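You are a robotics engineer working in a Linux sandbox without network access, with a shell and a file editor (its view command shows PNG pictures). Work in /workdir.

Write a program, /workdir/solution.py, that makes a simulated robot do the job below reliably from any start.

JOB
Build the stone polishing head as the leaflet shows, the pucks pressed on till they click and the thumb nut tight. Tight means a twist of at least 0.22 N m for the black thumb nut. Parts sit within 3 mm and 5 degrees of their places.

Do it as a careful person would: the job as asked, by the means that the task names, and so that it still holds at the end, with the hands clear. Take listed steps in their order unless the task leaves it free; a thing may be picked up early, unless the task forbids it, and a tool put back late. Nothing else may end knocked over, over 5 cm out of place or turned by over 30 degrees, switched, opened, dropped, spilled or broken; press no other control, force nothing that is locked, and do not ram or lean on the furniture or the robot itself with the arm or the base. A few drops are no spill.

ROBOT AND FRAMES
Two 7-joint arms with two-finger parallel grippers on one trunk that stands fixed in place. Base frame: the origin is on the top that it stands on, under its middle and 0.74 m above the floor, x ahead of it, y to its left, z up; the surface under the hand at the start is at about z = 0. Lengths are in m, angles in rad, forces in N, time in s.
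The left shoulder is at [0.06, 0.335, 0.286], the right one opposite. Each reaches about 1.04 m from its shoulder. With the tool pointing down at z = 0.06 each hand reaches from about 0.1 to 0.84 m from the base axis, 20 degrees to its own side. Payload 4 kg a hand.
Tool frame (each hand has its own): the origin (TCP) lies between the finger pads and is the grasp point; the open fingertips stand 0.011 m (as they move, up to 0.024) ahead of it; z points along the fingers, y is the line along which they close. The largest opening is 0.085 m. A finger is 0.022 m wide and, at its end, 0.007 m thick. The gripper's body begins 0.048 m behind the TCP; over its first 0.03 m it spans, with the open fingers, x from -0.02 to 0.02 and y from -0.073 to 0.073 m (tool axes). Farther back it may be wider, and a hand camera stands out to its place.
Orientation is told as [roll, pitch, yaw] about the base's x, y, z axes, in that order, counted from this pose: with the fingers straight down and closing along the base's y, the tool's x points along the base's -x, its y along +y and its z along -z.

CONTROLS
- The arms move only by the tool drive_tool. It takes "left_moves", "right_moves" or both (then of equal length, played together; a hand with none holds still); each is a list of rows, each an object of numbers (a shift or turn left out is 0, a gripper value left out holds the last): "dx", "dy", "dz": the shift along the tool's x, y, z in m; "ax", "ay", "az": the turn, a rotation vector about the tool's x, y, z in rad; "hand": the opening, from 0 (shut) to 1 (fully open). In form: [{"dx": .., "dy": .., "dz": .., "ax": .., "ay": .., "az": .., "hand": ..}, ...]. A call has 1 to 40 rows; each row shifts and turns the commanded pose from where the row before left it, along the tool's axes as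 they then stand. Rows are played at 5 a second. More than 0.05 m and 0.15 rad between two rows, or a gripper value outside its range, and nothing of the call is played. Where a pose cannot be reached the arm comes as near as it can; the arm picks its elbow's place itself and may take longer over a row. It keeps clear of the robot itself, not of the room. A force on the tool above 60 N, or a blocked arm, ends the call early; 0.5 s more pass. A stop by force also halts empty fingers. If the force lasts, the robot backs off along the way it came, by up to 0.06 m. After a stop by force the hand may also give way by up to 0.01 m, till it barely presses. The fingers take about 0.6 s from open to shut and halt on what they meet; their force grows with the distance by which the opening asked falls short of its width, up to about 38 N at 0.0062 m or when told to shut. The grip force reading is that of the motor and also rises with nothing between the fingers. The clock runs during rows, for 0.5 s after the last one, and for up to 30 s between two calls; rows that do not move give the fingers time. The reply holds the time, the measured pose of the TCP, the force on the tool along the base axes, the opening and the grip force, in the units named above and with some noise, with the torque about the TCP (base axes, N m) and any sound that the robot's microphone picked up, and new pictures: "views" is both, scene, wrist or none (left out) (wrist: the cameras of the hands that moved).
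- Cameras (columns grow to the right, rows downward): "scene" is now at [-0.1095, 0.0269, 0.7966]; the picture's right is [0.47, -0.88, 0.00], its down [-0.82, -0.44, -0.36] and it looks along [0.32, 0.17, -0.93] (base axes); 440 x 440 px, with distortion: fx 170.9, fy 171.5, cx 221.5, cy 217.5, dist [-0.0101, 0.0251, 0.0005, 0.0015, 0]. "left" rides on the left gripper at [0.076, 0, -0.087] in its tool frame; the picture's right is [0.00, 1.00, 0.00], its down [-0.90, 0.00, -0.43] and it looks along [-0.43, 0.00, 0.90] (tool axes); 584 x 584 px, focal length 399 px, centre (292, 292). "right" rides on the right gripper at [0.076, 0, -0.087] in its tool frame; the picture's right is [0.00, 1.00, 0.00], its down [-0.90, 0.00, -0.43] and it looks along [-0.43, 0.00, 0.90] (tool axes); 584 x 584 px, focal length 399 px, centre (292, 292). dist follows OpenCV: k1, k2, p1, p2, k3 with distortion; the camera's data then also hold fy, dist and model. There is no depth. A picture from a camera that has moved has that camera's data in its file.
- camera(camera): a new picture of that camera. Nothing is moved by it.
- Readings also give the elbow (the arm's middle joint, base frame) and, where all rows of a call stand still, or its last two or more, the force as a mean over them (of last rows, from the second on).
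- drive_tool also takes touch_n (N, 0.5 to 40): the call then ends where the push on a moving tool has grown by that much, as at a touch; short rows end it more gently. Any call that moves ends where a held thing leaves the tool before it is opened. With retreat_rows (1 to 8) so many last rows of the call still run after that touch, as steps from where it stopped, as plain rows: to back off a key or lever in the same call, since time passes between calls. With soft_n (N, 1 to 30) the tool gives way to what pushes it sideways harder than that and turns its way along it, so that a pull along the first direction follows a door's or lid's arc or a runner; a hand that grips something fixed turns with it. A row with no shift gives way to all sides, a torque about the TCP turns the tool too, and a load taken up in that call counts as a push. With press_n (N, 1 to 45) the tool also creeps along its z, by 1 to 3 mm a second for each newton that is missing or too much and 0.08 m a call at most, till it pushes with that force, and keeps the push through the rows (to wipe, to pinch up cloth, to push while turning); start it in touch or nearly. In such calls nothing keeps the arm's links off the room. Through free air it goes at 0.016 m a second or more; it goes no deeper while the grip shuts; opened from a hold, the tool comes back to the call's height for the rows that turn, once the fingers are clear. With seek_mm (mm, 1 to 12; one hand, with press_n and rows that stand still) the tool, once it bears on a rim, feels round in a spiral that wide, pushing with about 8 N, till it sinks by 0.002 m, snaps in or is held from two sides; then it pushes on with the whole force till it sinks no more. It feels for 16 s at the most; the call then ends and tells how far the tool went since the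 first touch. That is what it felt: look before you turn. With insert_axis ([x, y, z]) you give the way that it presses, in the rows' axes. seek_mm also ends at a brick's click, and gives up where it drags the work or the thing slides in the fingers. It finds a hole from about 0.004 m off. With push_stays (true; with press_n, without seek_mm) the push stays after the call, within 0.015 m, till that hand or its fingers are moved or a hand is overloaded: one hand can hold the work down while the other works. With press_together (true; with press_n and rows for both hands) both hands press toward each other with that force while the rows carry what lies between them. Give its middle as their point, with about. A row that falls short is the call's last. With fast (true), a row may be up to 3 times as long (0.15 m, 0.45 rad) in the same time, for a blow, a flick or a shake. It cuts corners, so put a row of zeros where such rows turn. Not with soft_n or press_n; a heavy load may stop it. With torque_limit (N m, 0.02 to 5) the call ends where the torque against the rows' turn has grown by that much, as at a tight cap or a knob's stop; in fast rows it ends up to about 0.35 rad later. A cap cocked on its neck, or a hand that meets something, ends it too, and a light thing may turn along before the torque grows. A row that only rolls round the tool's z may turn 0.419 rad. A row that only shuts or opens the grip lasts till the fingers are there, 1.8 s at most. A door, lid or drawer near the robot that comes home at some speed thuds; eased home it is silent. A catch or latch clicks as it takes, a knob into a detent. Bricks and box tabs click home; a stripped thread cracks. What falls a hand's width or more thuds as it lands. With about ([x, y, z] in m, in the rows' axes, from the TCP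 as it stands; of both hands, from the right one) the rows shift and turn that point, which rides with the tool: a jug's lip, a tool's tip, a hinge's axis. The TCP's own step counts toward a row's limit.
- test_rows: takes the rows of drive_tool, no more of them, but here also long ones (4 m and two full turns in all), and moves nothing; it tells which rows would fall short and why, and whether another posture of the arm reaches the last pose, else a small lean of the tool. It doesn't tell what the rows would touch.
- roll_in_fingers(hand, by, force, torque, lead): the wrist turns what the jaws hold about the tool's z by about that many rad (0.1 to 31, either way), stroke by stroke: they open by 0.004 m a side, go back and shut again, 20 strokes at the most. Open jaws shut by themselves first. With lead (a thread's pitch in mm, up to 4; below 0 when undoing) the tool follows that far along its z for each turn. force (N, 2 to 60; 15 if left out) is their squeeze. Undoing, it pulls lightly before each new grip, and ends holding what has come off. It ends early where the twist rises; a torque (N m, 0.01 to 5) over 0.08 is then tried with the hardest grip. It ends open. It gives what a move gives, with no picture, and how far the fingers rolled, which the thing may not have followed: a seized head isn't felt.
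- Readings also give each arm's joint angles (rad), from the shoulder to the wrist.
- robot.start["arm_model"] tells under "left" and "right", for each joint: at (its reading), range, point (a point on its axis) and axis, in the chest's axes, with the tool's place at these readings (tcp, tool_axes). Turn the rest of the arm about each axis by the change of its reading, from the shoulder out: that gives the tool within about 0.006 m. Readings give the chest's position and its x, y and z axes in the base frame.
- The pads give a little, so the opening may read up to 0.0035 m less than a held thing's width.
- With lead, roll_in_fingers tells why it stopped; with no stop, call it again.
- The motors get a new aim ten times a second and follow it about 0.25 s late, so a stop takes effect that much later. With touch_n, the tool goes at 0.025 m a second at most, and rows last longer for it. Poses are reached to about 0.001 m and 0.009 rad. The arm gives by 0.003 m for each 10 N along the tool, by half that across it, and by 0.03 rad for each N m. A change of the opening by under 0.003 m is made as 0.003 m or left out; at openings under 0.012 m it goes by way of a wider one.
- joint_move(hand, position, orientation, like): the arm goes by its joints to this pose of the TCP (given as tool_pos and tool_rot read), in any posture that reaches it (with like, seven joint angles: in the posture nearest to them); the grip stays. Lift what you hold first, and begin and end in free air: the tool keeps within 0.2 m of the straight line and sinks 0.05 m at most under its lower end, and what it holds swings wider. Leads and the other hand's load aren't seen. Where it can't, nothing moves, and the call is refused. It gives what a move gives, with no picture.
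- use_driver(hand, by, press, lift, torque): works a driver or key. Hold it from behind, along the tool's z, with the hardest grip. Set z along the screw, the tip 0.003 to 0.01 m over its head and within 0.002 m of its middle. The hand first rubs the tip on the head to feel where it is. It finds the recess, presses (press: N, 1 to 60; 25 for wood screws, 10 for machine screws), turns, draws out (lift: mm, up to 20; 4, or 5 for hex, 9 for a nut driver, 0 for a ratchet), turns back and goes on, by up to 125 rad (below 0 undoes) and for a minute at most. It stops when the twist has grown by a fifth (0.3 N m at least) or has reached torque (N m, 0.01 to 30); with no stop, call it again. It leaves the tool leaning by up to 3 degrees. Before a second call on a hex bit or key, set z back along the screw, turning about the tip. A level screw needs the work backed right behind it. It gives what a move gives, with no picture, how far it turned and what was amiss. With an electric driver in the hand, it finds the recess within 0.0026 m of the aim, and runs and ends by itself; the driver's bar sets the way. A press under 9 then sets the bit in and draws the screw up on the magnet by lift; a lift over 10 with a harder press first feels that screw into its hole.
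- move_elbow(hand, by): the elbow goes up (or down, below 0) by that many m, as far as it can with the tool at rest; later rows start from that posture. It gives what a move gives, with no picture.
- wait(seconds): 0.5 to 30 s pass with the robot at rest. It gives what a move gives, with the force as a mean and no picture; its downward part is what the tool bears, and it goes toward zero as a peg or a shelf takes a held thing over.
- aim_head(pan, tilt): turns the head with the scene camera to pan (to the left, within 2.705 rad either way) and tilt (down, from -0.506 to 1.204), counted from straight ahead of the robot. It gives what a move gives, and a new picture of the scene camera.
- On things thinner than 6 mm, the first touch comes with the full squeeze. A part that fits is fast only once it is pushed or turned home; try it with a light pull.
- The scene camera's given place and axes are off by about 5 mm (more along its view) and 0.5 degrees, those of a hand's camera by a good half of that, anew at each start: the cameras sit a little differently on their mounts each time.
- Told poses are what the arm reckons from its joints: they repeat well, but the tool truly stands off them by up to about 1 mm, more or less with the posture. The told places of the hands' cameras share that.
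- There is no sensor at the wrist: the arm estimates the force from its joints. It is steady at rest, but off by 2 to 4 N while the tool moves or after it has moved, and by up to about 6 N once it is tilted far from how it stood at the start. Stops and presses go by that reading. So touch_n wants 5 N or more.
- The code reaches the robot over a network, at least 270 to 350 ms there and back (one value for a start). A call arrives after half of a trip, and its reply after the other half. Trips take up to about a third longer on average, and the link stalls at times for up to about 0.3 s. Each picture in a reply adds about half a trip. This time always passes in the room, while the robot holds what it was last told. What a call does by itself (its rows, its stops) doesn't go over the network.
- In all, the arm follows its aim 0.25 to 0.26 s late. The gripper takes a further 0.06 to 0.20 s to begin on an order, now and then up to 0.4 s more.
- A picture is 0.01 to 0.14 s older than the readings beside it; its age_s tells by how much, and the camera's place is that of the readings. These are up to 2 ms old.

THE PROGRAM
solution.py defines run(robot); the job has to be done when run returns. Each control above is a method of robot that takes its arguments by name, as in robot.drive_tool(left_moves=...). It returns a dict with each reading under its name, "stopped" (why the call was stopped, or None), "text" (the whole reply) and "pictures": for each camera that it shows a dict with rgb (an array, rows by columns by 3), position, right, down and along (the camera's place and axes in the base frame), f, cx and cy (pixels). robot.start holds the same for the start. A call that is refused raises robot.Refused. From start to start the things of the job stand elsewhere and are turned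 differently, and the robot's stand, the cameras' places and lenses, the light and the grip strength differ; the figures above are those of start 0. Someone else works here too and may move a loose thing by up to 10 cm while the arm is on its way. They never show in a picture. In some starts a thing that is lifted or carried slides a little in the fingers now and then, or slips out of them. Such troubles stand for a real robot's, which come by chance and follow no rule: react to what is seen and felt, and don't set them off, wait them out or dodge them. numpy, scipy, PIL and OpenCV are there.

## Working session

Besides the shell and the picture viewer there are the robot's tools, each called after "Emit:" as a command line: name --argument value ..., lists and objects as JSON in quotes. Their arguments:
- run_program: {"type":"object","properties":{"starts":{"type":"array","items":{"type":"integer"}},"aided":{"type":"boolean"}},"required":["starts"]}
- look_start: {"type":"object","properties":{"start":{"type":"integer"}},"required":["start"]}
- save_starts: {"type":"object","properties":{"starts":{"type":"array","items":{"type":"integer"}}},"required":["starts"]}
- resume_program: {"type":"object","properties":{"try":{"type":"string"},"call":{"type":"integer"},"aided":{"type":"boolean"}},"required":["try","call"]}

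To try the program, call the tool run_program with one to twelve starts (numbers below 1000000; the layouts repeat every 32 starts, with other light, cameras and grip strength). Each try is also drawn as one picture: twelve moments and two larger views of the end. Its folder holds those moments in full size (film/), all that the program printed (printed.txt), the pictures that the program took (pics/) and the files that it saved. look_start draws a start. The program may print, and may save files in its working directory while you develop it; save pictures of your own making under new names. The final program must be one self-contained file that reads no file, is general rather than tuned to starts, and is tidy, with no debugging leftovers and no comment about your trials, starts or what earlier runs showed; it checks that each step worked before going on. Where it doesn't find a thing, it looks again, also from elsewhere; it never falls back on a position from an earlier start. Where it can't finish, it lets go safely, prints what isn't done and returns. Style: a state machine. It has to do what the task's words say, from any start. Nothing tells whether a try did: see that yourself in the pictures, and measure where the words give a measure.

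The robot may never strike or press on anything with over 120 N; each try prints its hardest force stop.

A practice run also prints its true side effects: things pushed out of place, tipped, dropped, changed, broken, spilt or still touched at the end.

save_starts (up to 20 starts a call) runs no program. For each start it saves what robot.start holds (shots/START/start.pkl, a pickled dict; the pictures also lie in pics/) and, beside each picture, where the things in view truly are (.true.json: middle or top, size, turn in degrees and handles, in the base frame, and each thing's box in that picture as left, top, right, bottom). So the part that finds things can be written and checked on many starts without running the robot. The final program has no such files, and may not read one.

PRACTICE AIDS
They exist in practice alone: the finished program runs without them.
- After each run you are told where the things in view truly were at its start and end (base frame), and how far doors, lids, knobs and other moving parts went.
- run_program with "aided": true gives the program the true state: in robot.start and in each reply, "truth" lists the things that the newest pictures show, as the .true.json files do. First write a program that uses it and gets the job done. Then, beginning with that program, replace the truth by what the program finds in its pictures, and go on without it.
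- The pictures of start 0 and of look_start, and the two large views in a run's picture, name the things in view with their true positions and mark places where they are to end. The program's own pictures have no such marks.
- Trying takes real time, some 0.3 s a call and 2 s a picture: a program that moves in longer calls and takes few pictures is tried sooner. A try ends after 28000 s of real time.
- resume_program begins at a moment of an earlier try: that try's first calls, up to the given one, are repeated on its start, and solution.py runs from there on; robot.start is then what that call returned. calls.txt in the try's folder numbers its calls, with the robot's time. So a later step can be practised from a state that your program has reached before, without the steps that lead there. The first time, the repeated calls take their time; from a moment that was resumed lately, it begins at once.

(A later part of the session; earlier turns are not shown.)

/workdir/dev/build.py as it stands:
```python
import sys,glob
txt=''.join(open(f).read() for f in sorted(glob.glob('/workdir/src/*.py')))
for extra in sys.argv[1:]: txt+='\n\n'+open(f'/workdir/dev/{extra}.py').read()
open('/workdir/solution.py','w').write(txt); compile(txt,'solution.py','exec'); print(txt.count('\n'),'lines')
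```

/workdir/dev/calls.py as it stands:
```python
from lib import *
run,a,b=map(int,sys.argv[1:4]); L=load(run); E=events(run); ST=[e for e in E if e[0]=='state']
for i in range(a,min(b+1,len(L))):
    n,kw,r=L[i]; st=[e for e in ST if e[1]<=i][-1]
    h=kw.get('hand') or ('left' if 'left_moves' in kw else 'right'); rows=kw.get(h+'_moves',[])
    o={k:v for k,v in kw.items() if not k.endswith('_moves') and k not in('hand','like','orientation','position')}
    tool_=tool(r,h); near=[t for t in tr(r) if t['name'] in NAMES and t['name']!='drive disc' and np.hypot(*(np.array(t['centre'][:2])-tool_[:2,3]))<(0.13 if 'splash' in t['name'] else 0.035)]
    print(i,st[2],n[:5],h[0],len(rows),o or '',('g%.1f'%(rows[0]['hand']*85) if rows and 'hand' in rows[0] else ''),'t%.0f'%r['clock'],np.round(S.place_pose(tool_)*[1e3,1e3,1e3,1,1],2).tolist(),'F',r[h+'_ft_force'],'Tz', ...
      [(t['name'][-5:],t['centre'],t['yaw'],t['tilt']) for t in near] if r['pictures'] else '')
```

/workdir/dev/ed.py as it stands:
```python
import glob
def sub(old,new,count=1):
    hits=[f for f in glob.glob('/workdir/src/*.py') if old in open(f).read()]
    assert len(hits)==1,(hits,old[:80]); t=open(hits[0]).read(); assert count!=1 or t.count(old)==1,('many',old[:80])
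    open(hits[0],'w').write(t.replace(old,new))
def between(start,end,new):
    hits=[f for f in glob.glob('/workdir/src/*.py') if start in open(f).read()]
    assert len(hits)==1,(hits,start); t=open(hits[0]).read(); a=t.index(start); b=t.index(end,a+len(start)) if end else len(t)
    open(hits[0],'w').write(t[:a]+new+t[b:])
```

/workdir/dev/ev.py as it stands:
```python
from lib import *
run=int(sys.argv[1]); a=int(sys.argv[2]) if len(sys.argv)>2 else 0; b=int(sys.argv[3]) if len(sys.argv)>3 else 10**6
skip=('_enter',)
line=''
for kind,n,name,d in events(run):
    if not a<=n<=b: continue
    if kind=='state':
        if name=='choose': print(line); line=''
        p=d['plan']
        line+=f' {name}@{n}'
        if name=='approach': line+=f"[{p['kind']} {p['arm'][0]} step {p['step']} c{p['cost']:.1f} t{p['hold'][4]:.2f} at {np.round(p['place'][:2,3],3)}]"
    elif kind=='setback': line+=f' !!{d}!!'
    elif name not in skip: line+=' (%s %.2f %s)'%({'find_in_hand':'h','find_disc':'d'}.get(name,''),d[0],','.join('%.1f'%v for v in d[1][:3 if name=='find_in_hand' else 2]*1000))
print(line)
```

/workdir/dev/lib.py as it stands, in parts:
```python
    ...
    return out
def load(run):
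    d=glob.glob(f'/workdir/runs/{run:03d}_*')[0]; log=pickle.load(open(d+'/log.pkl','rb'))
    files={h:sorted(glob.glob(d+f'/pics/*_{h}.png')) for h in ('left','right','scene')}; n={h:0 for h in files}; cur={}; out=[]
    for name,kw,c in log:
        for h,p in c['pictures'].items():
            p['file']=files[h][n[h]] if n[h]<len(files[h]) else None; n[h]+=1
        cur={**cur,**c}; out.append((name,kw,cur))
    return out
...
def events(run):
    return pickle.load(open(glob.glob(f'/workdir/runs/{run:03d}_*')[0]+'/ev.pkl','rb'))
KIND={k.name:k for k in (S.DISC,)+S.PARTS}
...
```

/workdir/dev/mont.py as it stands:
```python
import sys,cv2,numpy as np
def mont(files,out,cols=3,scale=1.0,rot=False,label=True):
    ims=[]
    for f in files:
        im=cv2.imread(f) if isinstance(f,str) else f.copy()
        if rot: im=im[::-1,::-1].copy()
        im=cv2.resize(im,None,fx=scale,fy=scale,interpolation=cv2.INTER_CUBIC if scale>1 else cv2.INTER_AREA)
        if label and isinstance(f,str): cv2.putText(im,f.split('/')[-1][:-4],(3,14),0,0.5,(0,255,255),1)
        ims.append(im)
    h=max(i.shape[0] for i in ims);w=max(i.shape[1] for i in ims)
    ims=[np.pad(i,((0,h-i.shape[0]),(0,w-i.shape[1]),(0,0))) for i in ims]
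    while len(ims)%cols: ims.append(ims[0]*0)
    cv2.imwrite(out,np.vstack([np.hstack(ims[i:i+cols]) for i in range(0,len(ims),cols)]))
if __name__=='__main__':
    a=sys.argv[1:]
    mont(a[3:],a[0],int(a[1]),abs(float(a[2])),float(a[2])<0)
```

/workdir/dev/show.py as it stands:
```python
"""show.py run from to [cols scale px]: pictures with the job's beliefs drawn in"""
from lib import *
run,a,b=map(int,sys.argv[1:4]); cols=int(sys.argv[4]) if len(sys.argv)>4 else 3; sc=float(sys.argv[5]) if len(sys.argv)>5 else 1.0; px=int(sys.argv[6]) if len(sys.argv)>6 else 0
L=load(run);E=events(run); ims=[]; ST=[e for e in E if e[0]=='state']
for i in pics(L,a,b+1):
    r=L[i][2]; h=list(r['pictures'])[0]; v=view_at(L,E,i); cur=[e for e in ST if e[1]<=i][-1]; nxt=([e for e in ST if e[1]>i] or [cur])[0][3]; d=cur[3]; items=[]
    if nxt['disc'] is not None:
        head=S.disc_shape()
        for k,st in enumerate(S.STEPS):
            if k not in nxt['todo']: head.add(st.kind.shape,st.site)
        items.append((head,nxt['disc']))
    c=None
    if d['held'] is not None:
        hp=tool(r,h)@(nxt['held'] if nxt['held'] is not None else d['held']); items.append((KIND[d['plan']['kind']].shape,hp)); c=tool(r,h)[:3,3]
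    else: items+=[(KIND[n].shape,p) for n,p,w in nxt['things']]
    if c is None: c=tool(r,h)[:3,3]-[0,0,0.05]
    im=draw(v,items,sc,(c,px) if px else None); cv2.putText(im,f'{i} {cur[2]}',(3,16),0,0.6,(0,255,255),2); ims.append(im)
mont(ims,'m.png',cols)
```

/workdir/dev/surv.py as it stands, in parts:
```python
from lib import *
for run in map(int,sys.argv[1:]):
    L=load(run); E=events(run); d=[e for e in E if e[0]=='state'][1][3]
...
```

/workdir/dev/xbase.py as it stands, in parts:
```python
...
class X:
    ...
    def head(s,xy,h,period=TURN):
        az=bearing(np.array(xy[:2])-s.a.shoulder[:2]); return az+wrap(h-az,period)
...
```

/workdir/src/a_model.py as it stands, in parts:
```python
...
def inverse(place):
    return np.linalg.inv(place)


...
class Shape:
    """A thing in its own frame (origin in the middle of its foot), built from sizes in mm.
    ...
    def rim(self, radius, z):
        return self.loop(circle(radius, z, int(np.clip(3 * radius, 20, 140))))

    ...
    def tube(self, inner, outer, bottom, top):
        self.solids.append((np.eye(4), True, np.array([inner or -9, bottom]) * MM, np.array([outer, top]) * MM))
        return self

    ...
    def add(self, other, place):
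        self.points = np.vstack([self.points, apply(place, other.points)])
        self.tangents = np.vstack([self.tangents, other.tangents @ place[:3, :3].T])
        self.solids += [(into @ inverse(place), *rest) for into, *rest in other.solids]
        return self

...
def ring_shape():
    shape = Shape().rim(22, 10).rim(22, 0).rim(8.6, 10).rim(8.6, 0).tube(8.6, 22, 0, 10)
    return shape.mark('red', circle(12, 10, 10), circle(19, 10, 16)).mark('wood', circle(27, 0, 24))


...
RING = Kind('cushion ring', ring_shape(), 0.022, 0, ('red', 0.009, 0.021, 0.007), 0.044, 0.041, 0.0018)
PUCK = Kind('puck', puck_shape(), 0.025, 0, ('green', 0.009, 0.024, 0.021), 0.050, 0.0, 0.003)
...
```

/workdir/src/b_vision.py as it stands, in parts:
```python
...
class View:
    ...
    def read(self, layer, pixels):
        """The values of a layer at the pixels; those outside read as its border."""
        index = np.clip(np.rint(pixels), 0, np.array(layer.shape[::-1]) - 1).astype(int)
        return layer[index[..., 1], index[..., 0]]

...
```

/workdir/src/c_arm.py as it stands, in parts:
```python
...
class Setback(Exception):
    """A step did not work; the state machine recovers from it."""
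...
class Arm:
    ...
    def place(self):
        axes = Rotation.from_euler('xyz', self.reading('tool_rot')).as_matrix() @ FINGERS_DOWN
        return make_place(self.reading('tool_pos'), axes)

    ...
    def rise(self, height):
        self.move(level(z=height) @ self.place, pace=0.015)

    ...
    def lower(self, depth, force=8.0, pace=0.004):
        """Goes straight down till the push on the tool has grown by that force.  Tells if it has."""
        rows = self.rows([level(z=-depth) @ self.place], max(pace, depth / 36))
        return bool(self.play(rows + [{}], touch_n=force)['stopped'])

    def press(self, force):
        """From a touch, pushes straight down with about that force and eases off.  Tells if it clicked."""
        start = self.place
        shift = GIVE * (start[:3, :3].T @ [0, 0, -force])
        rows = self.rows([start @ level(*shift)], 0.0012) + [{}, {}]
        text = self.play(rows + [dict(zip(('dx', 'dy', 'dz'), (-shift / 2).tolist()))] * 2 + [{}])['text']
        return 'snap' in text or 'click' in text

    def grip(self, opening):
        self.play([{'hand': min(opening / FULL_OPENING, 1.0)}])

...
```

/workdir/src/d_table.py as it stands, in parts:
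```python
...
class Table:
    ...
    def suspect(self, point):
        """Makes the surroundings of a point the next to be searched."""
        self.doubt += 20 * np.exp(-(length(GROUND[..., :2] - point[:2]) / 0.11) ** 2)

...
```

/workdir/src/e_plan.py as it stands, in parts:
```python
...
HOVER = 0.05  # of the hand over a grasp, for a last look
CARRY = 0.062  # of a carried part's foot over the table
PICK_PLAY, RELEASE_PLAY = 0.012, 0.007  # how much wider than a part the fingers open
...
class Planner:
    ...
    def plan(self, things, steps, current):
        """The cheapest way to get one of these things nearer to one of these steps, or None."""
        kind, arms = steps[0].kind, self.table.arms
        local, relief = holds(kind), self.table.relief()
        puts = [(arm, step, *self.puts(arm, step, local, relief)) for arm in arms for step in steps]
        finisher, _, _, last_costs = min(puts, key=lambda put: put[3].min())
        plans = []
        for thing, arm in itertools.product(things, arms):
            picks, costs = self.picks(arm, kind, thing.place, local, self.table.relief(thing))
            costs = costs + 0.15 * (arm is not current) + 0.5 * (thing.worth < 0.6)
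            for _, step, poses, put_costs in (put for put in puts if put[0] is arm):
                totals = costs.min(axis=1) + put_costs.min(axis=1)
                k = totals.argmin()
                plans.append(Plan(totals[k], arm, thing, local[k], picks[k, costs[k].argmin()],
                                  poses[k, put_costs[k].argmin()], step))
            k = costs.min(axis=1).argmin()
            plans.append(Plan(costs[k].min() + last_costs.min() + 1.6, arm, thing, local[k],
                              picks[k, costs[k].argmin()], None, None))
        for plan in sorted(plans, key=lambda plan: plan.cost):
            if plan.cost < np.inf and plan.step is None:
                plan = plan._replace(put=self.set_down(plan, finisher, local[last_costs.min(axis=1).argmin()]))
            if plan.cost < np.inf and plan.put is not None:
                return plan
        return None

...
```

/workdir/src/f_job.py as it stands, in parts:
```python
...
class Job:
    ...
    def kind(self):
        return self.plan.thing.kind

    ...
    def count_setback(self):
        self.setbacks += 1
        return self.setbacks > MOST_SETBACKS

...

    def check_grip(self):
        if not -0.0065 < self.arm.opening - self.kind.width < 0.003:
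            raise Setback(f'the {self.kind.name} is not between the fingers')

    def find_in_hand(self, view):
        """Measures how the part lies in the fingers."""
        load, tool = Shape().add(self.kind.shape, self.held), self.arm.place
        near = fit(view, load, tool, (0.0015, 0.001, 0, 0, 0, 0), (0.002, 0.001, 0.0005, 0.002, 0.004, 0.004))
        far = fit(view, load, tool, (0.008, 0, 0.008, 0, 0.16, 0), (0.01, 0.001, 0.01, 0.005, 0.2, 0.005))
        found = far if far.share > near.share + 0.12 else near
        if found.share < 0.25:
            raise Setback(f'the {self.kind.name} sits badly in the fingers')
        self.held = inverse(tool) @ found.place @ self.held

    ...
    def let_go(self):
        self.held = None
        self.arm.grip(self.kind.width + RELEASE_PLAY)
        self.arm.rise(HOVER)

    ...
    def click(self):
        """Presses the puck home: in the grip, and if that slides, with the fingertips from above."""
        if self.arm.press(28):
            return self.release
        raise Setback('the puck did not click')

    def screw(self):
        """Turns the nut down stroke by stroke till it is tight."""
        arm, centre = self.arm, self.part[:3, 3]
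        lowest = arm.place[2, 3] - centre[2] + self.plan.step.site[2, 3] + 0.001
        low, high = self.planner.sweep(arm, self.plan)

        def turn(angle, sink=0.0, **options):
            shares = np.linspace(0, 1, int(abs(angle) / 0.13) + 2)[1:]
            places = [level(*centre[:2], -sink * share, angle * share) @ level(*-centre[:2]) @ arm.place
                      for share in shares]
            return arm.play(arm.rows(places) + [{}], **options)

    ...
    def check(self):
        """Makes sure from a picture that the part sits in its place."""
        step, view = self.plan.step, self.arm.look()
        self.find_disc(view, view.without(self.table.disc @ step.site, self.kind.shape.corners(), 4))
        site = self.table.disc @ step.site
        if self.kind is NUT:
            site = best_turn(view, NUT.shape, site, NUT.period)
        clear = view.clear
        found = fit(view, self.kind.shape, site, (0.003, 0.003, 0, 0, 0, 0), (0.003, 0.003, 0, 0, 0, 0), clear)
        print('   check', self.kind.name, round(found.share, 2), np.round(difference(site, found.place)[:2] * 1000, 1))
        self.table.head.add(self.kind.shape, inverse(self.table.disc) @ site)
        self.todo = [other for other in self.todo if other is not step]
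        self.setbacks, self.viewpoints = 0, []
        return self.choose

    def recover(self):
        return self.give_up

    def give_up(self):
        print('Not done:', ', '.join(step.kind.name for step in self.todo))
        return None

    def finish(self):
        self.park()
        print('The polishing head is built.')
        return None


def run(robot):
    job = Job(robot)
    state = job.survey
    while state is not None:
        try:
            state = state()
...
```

View /workdir/dev/m.png

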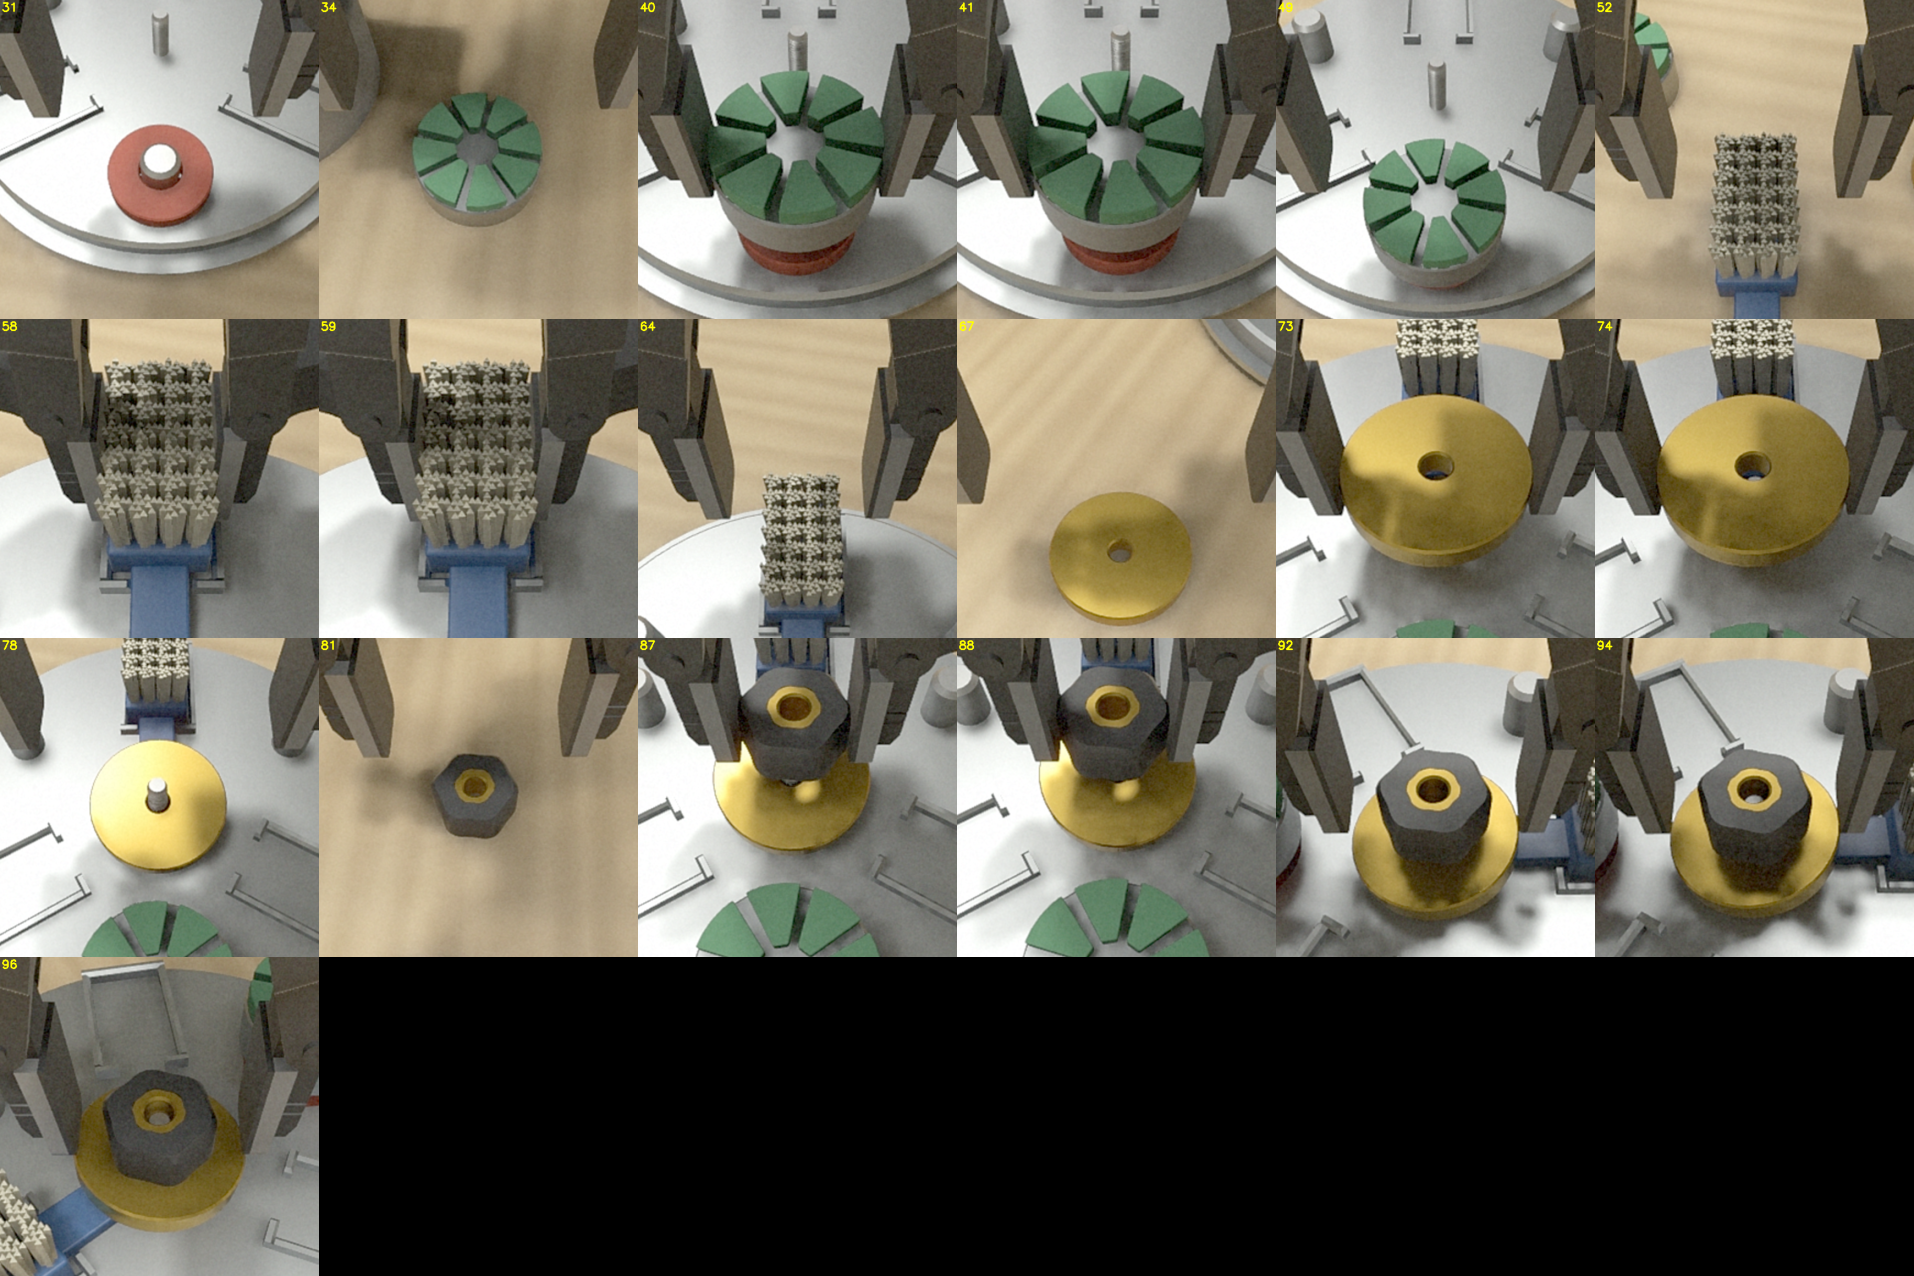

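```bash
cd /workdir/dev && python3 - <<'E'
from ed import *
sub("shape = Shape().rim(22, 10).rim(22, 0).rim(8.6, 10).rim(8.6, 0).tube(8.6, 22, 0, 10)","shape = Shape().rim(21.7, 9.8).rim(21.7, 0.3).rim(8.6, 9.2).rim(8.6, 0.8).tube(8.6, 21.7, 0.8, 9.2)")
sub("        found = far if far.share > near.share + 0.12 else near\n","        found = far if far.share > near.share + 0.4 else near\n")
sub('''    def check_grip(self):
        if not -0.0065 < self.arm.opening - self.kind.width < 0.003:
''','''    def has_grip(self):
        return self.kind.squeeze + 0.0006 < self.arm.opening and abs(self.arm.opening - self.kind.width) < 0.0035

    def check_grip(self):
        if not self.has_grip():
''')
between('''    def recover(self):''','''    def give_up''','''    def recover(self):
        """Gets the hand clear after a setback; a part that it still holds goes back to the table."""
        if self.count_setback():
            return self.give_up
        if self.arm is None:
            return self.choose
        if self.held is not None and self.has_grip():
            self.planner.failed.append((self.arm, self.plan.put))
            self.plan = self.plan._replace(put=self.plan.pick, step=None)
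            return self.carry
        dropped, self.held = self.held is not None, None
        if dropped:
            self.table.suspect(self.arm.place[:3, 3])
        self.arm.grip(self.arm.opening + 0.006)
        self.arm.rise(max(CARRY + 0.03 - self.arm.place[2, 3], 0))
        return self.search if dropped else self.choose

''')
sub('''        if self.arm.press(28):
            return self.release
        raise Setback('the puck did not click')
''','''        if self.arm.press(28):
            return self.release
        self.let_go()
        return self.tamp

    def tamp(self):
        """Pushes the part home from above with the fingertips."""
        self.arm.grip(0.022)
        self.arm.lower(HOVER)
        clicked = self.arm.press(36 if self.kind is PUCK else 10)
        print('   tamp', self.kind.name, clicked)
        self.arm.rise(HOVER - 0.01)
        self.arm.grip(self.kind.width + RELEASE_PLAY)
        return self.check
''')
sub('''        self.table.head.add(self.kind.shape, inverse(self.table.disc) @ site)
''','''        if self.kind is RING and found.share < 0.45 and not self.count_setback() and self.setbacks < 3:
            return self.tamp
        self.table.head.add(self.kind.shape, inverse(self.table.disc) @ site)
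''')
sub("costs = costs + 0.15 * (arm is not current) + 0.5 * (thing.worth < 0.6)","costs = costs + 0.4 * (arm is not current) + 3 * (thing.worth < 0.6)")
E
sed -i "s/skip=('_enter',)/skip=('_enter','fit_at_any_depth')/" ev.py; python3 build.py harness
```

```text
1637 lines
```

Emit:
run_program --starts '[18,0]' --aided true

```text
start 18: the program ran to its end; ended at 1194 s after 542 calls; force stops 0; side effects: none; picture: runs/011_start18/film.png
truly, at the start (base frame, m): drive disc middle [0.332, 0.121, 0.022], turned 159.0 degrees; red cushion ring middle [0.414, -0.085, 0.005], turned 87.0 degrees; red cushion ring middle [0.222, -0.182, 0.005], turned -24.0 degrees; red cushion ring middle [0.071, -0.224, 0.005], turned -115.0 degrees; blue brush block middle [0.453, -0.165, 0.017], turned -142.0 degrees; blue brush block middle [0.332, -0.181, 0.017], turned -171.0 degrees; blue brush block middle [0.434, -0.277, 0.017], turned 6.0 degrees; brass clamp washer middle [0.279, -0.097, 0.005], turned 153.0 degrees; yellow splash ring middle [0.286, 0.439, 0.014], turned -125.0 degrees; green polishing puck middle [0.1, -0.033, 0.011], turned -165.0 degrees; green polishing puck middle [0.252, -0.256, 0.011], turned 170.0 degrees; green polishing puck middle [0.297, -0.334, 0.011], turned -91.0 degrees; black thumb nut middle [0.082, -0.14, 0.008], turned -32.0 degrees; polishing head leaflet middle [0.628, 0.066, 0.133], turned -84.0 degrees; blue lens middle [0.364, -0.525, 0.013], turned -90.0 degrees; white reflector middle [0.292, -0.525, 0.015], turned -90.0 degrees
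truly, at the end (base frame, m): drive disc middle [0.332, 0.121, 0.022], turned 159.0 degrees; blue brush block middle [0.367, 0.078, 0.035], turned -51.0 degrees; blue brush block middle [0.279, 0.112, 0.035], turned -171.0 degrees; blue brush block middle [0.352, 0.172, 0.035], turned 69.0 degrees; brass clamp washer middle [0.332, 0.121, 0.028], turned -66.0 degrees; yellow splash ring middle [0.286, 0.439, 0.014], turned -125.0 degrees; green polishing puck middle [0.308, 0.055, 0.039], turned -163.0 degrees; green polishing puck middle [0.401, 0.132, 0.039], turned -150.0 degrees; green polishing puck middle [0.288, 0.175, 0.039], turned -150.0 degrees; black thumb nut middle [0.332, 0.121, 0.041], turned -28.0 degrees; polishing head leaflet middle [0.628, 0.066, 0.133], turned -84.0 degrees
   check cushion ring 0.66 [-0.2  0. ]
   check cushion ring 0.72 [-0. -0.]
   check cushion ring 0.76 [-0.9 -0.6]
   tamp puck True
   check puck 0.68 [-0.   0.2]
   check puck 0.62 [0.1 0.1]
insert: the puck did not go in
insert: the puck did not go in
   check puck 0.69 [ 0.1 -0. ]
   check brush block 0.81 [ 0.3 -0.4]
   check brush block 0.6 [-0.2  0.4]
insert: the brush block did not go in
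   check brush block 0.58 [-0.1  0.7]
insert: the washer did not go in
insert: the washer did not go in
   check washer 0.79 [0.5 0.3]
approach: the thumb nut is not where it was
   stroke 0.36 False [-0.31, -0.16, 0.0] [-1.3, 3.2, -2.0] 0.0336
   stroke 1.03 False [-0.3, -0.12, -0.02] [2.5, 3.3, 0.3] 0.0336
   stroke 1.69 False [-0.4, -0.52, -0.03] [0.9, 3.3, 0.3] 0.0336
   stroke 2.36 False [-0.38, -0.24, -0.09] [1.8, 4.5, 0.2] 0.0336
   stroke 3.02 False [-0.57, -0.02, -0.19] [-1.9, 6.2, 0.1] 0.0336
   stroke 3.69 False [-0.47, -0.04, -0.13] [-1.5, 5.1, -1.3] 0.0336
   stroke 4.36 False [-0.47, -0.21, -0.06] [5.1, 4.2, -1.4] 0.0333
   stroke 5.02 False [-0.5, -0.18, -0.06] [5.1, 3.5, 0.7] 0.0333
   stroke 5.69 False [-0.46, -0.42, -0.07] [1.4, 3.4, 0.2] 0.0333
   stroke 6.02 True [-0.36, -0.13, -0.14] [0.0, 2.6, 0.6] 0.0333
   stroke 6.10 True [-0.69, -0.06, -0.43] [0.6, 2.8, 0.0] 0.0323
   stroke 6.11 True [-0.36, 0.06, -0.43] [1.4, 0.7, -0.3] 0.0323
   check thumb nut 0.61 [-0.  0.]
approach: the splash ring is not where it was
approach: the splash ring is not where it was
approach: the splash ring is not where it was
approach: the splash ring is not where it was
approach: the splash ring is not where it was
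approach: the splash ring is not where it was
approach: the splash ring is not where it was
approach: the splash ring is not where it was
Not done: splash ring
calls 543 pics 102 cpu 58

start 0: the program ran to its end; ended at 1356 s after 628 calls; force stops 0; side effects: none; picture: runs/011_start0/film.png
truly, at the start (base frame, m): drive disc middle [0.3, 0.25, 0.022], turned -89.0 degrees; red cushion ring middle [0.405, 0.015, 0.005], turned 39.0 degrees; red cushion ring middle [0.094, 0.154, 0.005], turned 42.0 degrees; red cushion ring middle [0.218, -0.132, 0.005], turned 33.0 degrees; blue brush block middle [0.462, -0.109, 0.017], turned 128.0 degrees; blue brush block middle [0.096, 0.004, 0.017], turned 57.0 degrees; blue brush block middle [0.581, -0.152, 0.017], turned -154.0 degrees; brass clamp washer middle [0.37, -0.198, 0.005], turned -111.0 degrees; yellow splash ring middle [0.283, 0.508, 0.014], turned -82.0 degrees; green polishing puck middle [0.182, -0.014, 0.011], turned 93.0 degrees; green polishing puck middle [0.499, -0.005, 0.011], turned -142.0 degrees; green polishing puck middle [0.282, 0.015, 0.011], turned -166.0 degrees; black thumb nut middle [0.066, -0.127, 0.008], turned 76.0 degrees; polishing head leaflet middle [0.614, 0.303, 0.133], turned -71.0 degrees; blue lens middle [0.364, -0.425, 0.013], turned -90.0 degrees; white reflector middle [0.292, -0.425, 0.015], turned -90.0 degrees
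truly, at the end (base frame, m): drive disc middle [0.3, 0.25, 0.022], turned -89.0 degrees; red cushion ring middle [0.369, 0.251, 0.023], turned 78.0 degrees; red cushion ring middle [0.265, 0.189, 0.023], turned 24.0 degrees; red cushion ring middle [0.263, 0.31, 0.023], turned 125.0 degrees; blue brush block middle [0.326, 0.298, 0.035], turned 61.0 degrees; blue brush block middle [0.328, 0.203, 0.035], turned -59.0 degrees; blue brush block middle [0.246, 0.25, 0.035], turned -179.0 degrees; brass clamp washer middle [0.3, 0.251, 0.028], turned -121.0 degrees; yellow splash ring middle [0.283, 0.508, 0.014], turned -82.0 degrees; green polishing puck middle [0.264, 0.31, 0.04], turned 84.0 degrees; green polishing puck middle [0.266, 0.189, 0.04], turned -142.0 degrees; green polishing puck middle [0.37, 0.251, 0.04], turned -105.0 degrees; black thumb nut middle [0.3, 0.25, 0.041], turned 80.0 degrees; polishing head leaflet middle [0.614, 0.303, 0.133], turned -71.0 degrees
hion ring 0.76 [-0.  -0.5]
   check cushion ring 0.73 [-0.2  0.3]
grasp: the cushion ring is not between the fingers
   check cushion ring 0.75 [0.8 0.5]
insert: the puck did not go in
approach: the puck is not where it was
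insert: the puck did not go in
insert: the puck did not go in
   tamp puck False
   check puck 0.66 [ 0.4 -0.2]
   tamp puck False
   check puck 0.67 [-0.6  0.2]
insert: the puck did not go in
insert: the puck did not go in
   tamp puck False
   check puck 0.65 [ 0.3 -0.2]
approach: the brush block is not where it was
insert: the brush block did not go in
   check brush block 0.72 [-0.5 -0.3]
   check brush block 0.6 [0.7 0.5]
   check brush block 0.74 [-0.1  0.8]
   check washer 0.79 [0.4 0.7]
   stroke 0.36 False [-0.01, -0.65, 0.11] [-4.6, 3.6, 2.0] 0.0336
   stroke 0.86 False [0.24, -0.18, -0.14] [-0.8, 1.7, -0.4] 0.0336
   stroke 1.36 False [-0.02, 0.14, 0.09] [-6.4, 0.3, 2.4] 0.0336
   stroke 1.86 False [0.17, -0.14, 0.14] [-7.8, 1.5, -0.3] 0.0336
   stroke 2.36 False [0.38, 0.16, -0.05] [-7.3, 4.1, 6.5] 0.0324
   stroke 2.86 False [0.23, -0.11, 0.03] [-11.5, 4.3, 8.9] 0.0324
   stroke 3.36 False [0.21, -0.02, 0.12] [-14.9, 1.5, 5.1] 0.0336
   stroke 3.86 False [0.22, 0.17, -0.08] [-16.3, -0.8, 3.9] 0.0336
   stroke 4.36 False [0.78, -0.06, -0.11] [-8.3, 1.2, 1.4] 0.0324
   stroke 4.86 False [0.3, -0.29, -0.04] [-8.0, -1.6, -0.4] 0.0329
   stroke 5.36 False [0.5, -0.49, -0.1] [-4.1, 0.4, -1.3] 0.0336
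   stroke 5.86 False [-0.19, -0.6, -0.11] [6.8, -0.7, -1.8] 0.0331
   stroke 6.36 False [0.09, -0.42, 0.09] [9.4, -1.8, -0.1] 0.0324
   stroke 6.86 False [-0.07, -0.68, -0.01] [4.5, -1.3, 0.3] 0.0324
   stroke 7.36 False [0.15, -0.65, -0.12] [0.8, -5.1, -0.7] 0.0336
   stroke 7.86 False [0.47, -0.34, 0.15] [4.1, 1.1, -2.8] 0.0336
   stroke 8.36 False [-0.33, -0.41, -0.01] [-3.7, 3.7, -0.1] 0.0336
   stroke 8.60 True [0.01, -0.1, -0.1] [-1.4, -0.1, -2.5] 0.0336
   stroke 8.86 False [-0.02, -0.22, 0.01] [-4.0, -1.1, 0.0] 0.0336
   stroke 9.23 True [-0.15, -0.44, -0.56] [-2.4, 2.2, 0.8] 0.0331
   check thumb nut 0.53 [ 0.  -0.3]
approach: the splash ring is not where it was
approach: the splash ring is not where it was
approach: the splash ring is not where it was
approach: the splash ring is not where it was
approach: the splash ring is not where it was
approach: the splash ring is not where it was
approach: the splash ring is not where it was
approach: the splash ring is not where it was
Not done: splash ring
calls 629 pics 111 cpu 71
```

```bash
cd /workdir/dev && python3 - <<'E'
t=open('lib.py').read()
t=t.replace("def load(run):\n    d=glob.glob(f'/workdir/runs/{run:03d}_*')[0]","def rdir(run):\n    a,_,b=str(run).partition(':'); return glob.glob(f'/workdir/runs/{int(a):03d}_start{b or \"*\"}')[0]\ndef load(run):\n    d=rdir(run)")
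t=t.replace("glob.glob(f'/workdir/runs/{run:03d}_*')[0]+'/ev.pkl'","rdir(run)+'/ev.pkl'")
open('lib.py','w').write(t)
for f,a,b in (('ev.py','run=int(sys.argv[1])','run=sys.argv[1]'),('surv.py','map(int,sys.argv[1:])','sys.argv[1:]'),('show.py','run,a,b=map(int,sys.argv[1:4])','run=sys.argv[1];a,b=map(int,sys.argv[2:4])'),('calls.py','run,a,b=map(int,sys.argv[1:4])','run=sys.argv[1];a,b=map(int,sys.argv[2:4])')):
    t=open(f).read(); assert a in t; open(f,'w').write(t.replace(a,b))
E
python3 ev.py 11:0 95 300 | cut -c1-700; python3 surv.py 11:0
```

```text
 choose@95 approach@95[cushion ring r step 1 c0.5 t0.10 at [ 0.219 -0.132]] ( 0.87 1.5,1.8) grasp@99 carry@103 align@107 (h 0.76 -1.1,0.3,0.1) (h 0.80 -1.2,0.3,1.1) (d 0.87 -0.0,-0.3) (h 0.78 -0.0,-0.1,0.1) (h 0.79 -0.4,-0.1,0.4) (d 0.71 -0.1,0.0) insert@111 release@112 check@114 (d 0.88 0.2,0.2) ( 0.75 0.8,0.5)
 choose@115 approach@115[puck r step 3 c0.0 t0.00 at [0.285 0.016]] ( 0.61 -1.9,-1.5) grasp@120 carry@124 align@127 (h 0.64 -0.2,1.0,0.5) (h 0.48 0.0,0.2,3.9) (d 0.72 0.2,0.4) (h 0.59 -0.3,-0.3,0.3) (h 0.69 -0.9,-0.2,0.0) (d 0.74 -0.1,0.0) insert@131 !!the puck did not go in!! recover@132 carry@132 set_down@135 (h 0.69 -0.3,0.1,0.2) (h 0.69 -0.9,0.1,0.0)
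 choose@140 approach@140[puck r step 4 c0.0 t0.00 at [0.285 0.014]] ( 0.15 -3.2,-1.2) !!the puck is not where it was!! recover@145
 choose@147 approach@147[puck r step 4 c0.0 t0.00 at [ 0.5   -0.005]] ( 0.62 -3.0,-2.8) grasp@151 carry@155 align@158 (h 0.66 -0.3,0.5,0.5) (h 0.68 -1.0,0.4,0.5) (d 0.70 -0.1,-0.2) (h 0.62 -0.2,0.4,0.3) (h 0.54 1.9,0.4,1.2) (d 0.73 0.4,-0.2) insert@162 !!the puck did not go in!! recover@163 carry@163 set_down@166 (h 0.69 -0.2,-0.4,0.1) (h 0.73 -0.4,-0.5,-0.3)
 choose@171 approach@171[puck r step 5 c0.0 t0.00 at [ 0.499 -0.006]] ( 0.50 -2.2,-0.8) grasp@176 carry@180 align@183 (h 0.64 -1.2,0.6,0.5) (h 0.74 -1.9,0.6,0.6) (d 0.67 -0.1,0.1) (h 0.59 -0.1,0.1,0.2) (h 0.55 2.0,0.1,1.2) (d 0.68 -0.2,0.1) insert@187 !!the puck did not go in!! recover@188 carry@188 set_down@191 (h 0.66 -0.0,-0.2,0.1) (h 0.71 -0.3,-0.2,-0.3)
 choose@196 approach@196[puck r step 5 c0.0 t0.00 at [ 0.501 -0.006]] ( 0.63 -3.6,-1.2) grasp@201 carry@205 align@208 (h 0.63 -0.3,0.9,0.5) (h 0.54 0.8,0.7,2.6) (d 0.70 -0.0,-0.1) (h 0.75 0.2,-0.2,0.2) (h 0.75 -0.5,-0.2,-0.2) (d 0.66 -0.1,0.1) insert@212 click@213 tamp@216 check@221 (d 0.68 -0.1,0.1) ( 0.66 0.4,-0.2)
 choose@222 approach@222[puck r step 4 c0.2 t0.00 at [ 0.186 -0.013]] ( 0.58 0.1,-3.9) grasp@228 carry@232 align@236 (h 0.70 -0.6,0.5,0.4) (h 0.69 -1.5,0.5,0.7) (d 0.65 0.1,-0.3) (h 0.68 -0.1,0.4,0.3) (h 0.68 -0.7,0.3,-0.2) (d 0.73 0.2,0.0) (h 0.68 0.0,-0.3,0.3) (h 0.70 -0.6,-0.2,-0.0) (d 0.75 -0.1,0.1) insert@242 click@243 tamp@246 check@251 (d 0.74 0.2,-0.2) ( 0.67 -0.6,0.2)
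 choose@252 approach@252[puck r step 3 c0.2 t0.00 at [ 0.248 -0.048]] ( 0.53 -2.9,-2.6) grasp@256 carry@260 align@263 (h 0.60 -0.6,1.0,0.5) (h 0.71 -1.4,1.0,0.7) (d 0.71 0.2,0.5) (h 0.63 -0.4,-0.4,0.2) (h 0.69 -1.0,-0.3,-0.1) (d 0.68 -0.4,-0.1) insert@268 !!the puck did not go in!! recover@269 carry@269 set_down@272 (h 0.78 0.7,0.1,0.1) (h 0.88 0.5,0.1,0.6)
 choose@277 approach@277[puck r step 3 c0.2 t0.00 at [ 0.25  -0.049]] ( 0.48 -2.6,0.0) grasp@282 carry@286 align@289 (h 0.52 0.0,0.8,0.4) (h 0.60 1.1,0.7,2.6) (d 0.67 0.1,-0.2) (h 0.71 -0.1,-0.2,0.4) (h 0.53 1.4,-0.3,1.6) (d 0.75 0.2,0.0) insert@293 !!the puck did not go in!! recover@294 carry@294 set_down@297 (h 0.85 -0.4,0.1,0.4) (h 0.88 -0.7,0.1,0.9)
11:0 s2w1.2 FALSE puck [ 0.22 -0.4 ] w0.39 FALSE puck [ 0.22 -0.49] w0.24 c2w1.5 FALSE puck [ 0.22 -0.35] w0.44 c4w1.5 c4w1.3 p4w1.3 p4w1.2 p4w1.2 b4/1w1.2 b5/-2w1.3 b5/0w1.0 w5w1.8 t4/27w1.1 d2/0w9.0 leaf[4. 6. 1.]
   outline [[-1.0, -0.01, -0.06], [-0.01, 1.0, -0.66], [1.0, 0.01, -0.81], [-1.0, 0.08, -0.1], [-0.77, 0.64, -0.45], [0.71, 0.71, -0.83], [0.89, 0.45, -0.76], [0.71, -0.71, -1.0], [0.34, -0.94, -0.85], [-0.71, -0.71, -0.5], [-0.37, -0.93, -0.63]]
```

```bash
cd /workdir/dev && python3 calls.py 11:0 119 144 | cut -c1-260; python3 calls.py 11:0 210 221 | cut -c1-260; python3 show.py 11:0 115 145 3 2.2 280
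```

```text
119 approach drive r 1 {'views': 'wrist'}  t265 [285.4, 16.3, 73.7, 1.05, -0.0] F [1.1, -0.3, -0.7] Tz -0.24 w62.3   [(' puck', [0.282, 0.015, 0.011], -166.0, 0)]
120 grasp drive r 2   t267 [283.6, 15.0, 64.1, 1.05, -0.0] F [-0.3, -0.7, -1.1] Tz -0.06 w62.3   
121 grasp drive r 11 {'touch_n': 8.0}  t270 [283.3, 15.3, 27.1, 1.05, -0.0] F [-1.2, -1.0, -0.5] Tz 0.05 w62.3   
122 grasp drive r 2   t271 [283.8, 14.5, 24.4, 1.05, -0.0] F [-1.1, -1.1, -1.0] Tz 0.11 w62.3   
123 grasp drive r 1  g0.0 t273 [283.9, 14.6, 24.7, 1.04, -0.0] F [-0.5, -1.0, -1.6] Tz 0.02 w49.9   
124 carry drive r 3   t275 [283.8, 14.5, 44.2, 1.04, -0.0] F [-0.5, 0.4, -2.0] Tz -0.16 w49.9   
125 carry drive r 2   t276 [283.5, 14.6, 86.7, 1.04, -0.0] F [0.2, 0.0, -2.9] Tz -0.25 w49.9   
126 carry drive r 8   t279 [370.3, 251.1, 85.7, 1.06, -0.0] F [0.1, -0.4, 0.2] Tz -0.27 w49.9   
127 align drive r 1 {'views': 'wrist'}  t280 [370.3, 250.8, 86.1, 1.06, -0.0] F [0.1, -0.4, 0.2] Tz -0.28 w49.9   [(' ring', [0.369, 0.251, 0.023], 78.0, 0), (' puck', [0.37, 0.251, 0.072], -165.0, 0)]
128 align drive r 3   t281 [370.7, 252.4, 65.9, 1.06, 0.0] F [-0.8, 0.5, -2.2] Tz -0.13 w49.9   
129 align drive r 1 {'views': 'wrist'}  t282 [370.7, 252.4, 65.9, 1.06, 0.0] F [-0.7, 0.5, -2.0] Tz -0.13 w49.9   [(' ring', [0.369, 0.251, 0.023], 78.0, 0), (' puck', [0.37, 0.252, 0.052], -165.0, 0)]
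130 align drive r 2   t284 [370.7, 252.2, 66.8, 1.06, 0.0] F [-1.0, 0.1, -2.3] Tz -0.09 w49.9   
131 insert drive r 10 {'touch_n': 8.0}  t286 [370.3, 252.2, 59.9, 1.06, 0.01] F [-2.7, 0.2, -1.9] Tz 0.01 w49.9 stopped in row 8 (right hand): the force on the tool changed by as much as was asked; the commanded pose now l  
132 carry drive r 3   t288 [370.2, 251.9, 81.1, 1.06, 0.0] F [-0.3, 0.0, -2.4] Tz -0.26 w49.9   
133 carry drive r 2   t289 [369.7, 252.8, 86.1, 1.06, 0.0] F [-0.8, -0.1, 0.2] Tz -0.31 w49.9   
134 carry drive r 8   t292 [284.8, 14.4, 85.5, 1.05, -0.0] F [0.2, 0.5, -0.9] Tz -0.1 w49.9   
135 set_down drive r 1 {'views': 'wrist'}  t293 [284.9, 14.7, 85.3, 1.05, -0.0] F [0.2, 0.5, -0.9] Tz -0.1 w49.9   [(' puck', [0.284, 0.014, 0.072], -166.0, 0)]
136 set_down drive r 4   t294 [284.0, 14.3, 55.6, 1.05, -0.0] F [0.2, -0.2, -0.6] Tz -0.06 w49.9   
137 set_down drive r 10 {'touch_n': 8.0}  t297 [284.4, 14.6, 24.7, 1.05, -0.0] F [-1.2, -1.5, 3.2] Tz -0.06 w49.9   
138 set_down drive r 1  g57.0 t300 [284.3, 14.3, 24.7, 1.05, -0.0] F [0.0, -0.6, -2.2] Tz -0.05 w57.3   
139 set_down drive r 5   t301 [284.8, 14.8, 72.7, 1.05, -0.0] F [0.0, -0.9, -1.0] Tz -0.26 w57.3   
140 approach drive r 1  g62.0 t303 [284.7, 14.7, 72.4, 1.05, -0.0] F [0.0, -0.8, -1.0] Tz -0.27 w62.3   
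141 approach drive r 2   t305 [284.2, 14.2, 91.9, 1.05, -0.0] F [-0.2, -0.3, -2.1] Tz -0.25 w62.3   
142 approach drive r 2   t306 [285.5, 14.0, 91.7, 1.05, -0.0] F [-0.1, 0.0, -1.2] Tz -0.22 w62.3   
143 approach drive r 2   t307 [284.2, 13.3, 74.5, 1.05, -0.0] F [-1.3, 1.3, -0.7] Tz -0.03 w62.3   
144 approach drive r 1 {'views': 'wrist'}  t308 [284.4, 13.5, 74.6, 1.05, -0.0] F [-1.2, 1.4, -0.7] Tz -0.05 w62.3   []
210 align drive r 1 {'views': 'wrist'}  t423 [267.0, 189.8, 66.6, 0.71, 0.0] F [0.0, -0.5, -0.2] Tz -0.07 w49.9   [(' ring', [0.265, 0.189, 0.023], 24.0, 0), (' puck', [0.266, 0.189, 0.053], -141.0, 0)]
211 align drive r 2   t425 [267.3, 190.0, 67.2, 0.71, 0.0] F [0.4, 0.0, -0.8] Tz -0.23 w49.9   
212 insert drive r 10 {'touch_n': 8.0}  t428 [266.7, 189.8, 54.2, 0.71, 0.0] F [0.8, -1.0, 3.2] Tz 0.07 w49.9   
213 click drive r 12   t431 [266.6, 190.1, 54.2, 0.71, 0.0] F [0.7, -1.5, 3.7] Tz 0.07 w49.9   
214 click drive r 1  g57.0 t433 [266.6, 189.9, 54.2, 0.71, 0.0] F [1.9, 0.9, -2.3] Tz 0.09 w57.3   
215 click drive r 5   t435 [266.8, 190.1, 100.7, 0.71, 0.0] F [0.0, 0.6, -2.5] Tz -0.27 w57.3   
216 tamp drive r 1  g22.0 t436 [266.8, 190.1, 100.5, 0.71, 0.0] F [0.0, 0.7, -2.5] Tz -0.26 w22.1   
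217 tamp drive r 14 {'touch_n': 8.0}  t439 [267.3, 190.0, 75.4, 0.71, 0.0] F [-1.2, -1.9, 0.8] Tz -0.08 w22.1 stopped in row 9 (right hand): the force on the tool changed by as much as was asked; the commanded pose now l  
218 tamp drive r 14   t442 [267.0, 189.8, 75.4, 0.71, 0.0] F [-0.3, -0.6, -0.1] Tz -0.15 w22.1   
219 tamp drive r 4   t444 [267.2, 189.6, 115.6, 0.71, 0.0] F [-0.2, 0.4, -0.3] Tz -0.53 w22.1   
220 tamp drive r 1  g57.0 t446 [267.2, 189.6, 115.3, 0.71, 0.0] F [-0.2, 0.4, -0.3] Tz -0.51 w57.3   
221 check drive r 1 {'views': 'wrist'}  t447 [267.2, 189.6, 115.3, 0.71, 0.0] F [-0.2, 0.4, -0.3] Tz -0.53 w57.3   [(' ring', [0.265, 0.189, 0.023], 24.0, 0), (' puck', [0.266, 0.189, 0.04], -142.0, 0)]
```

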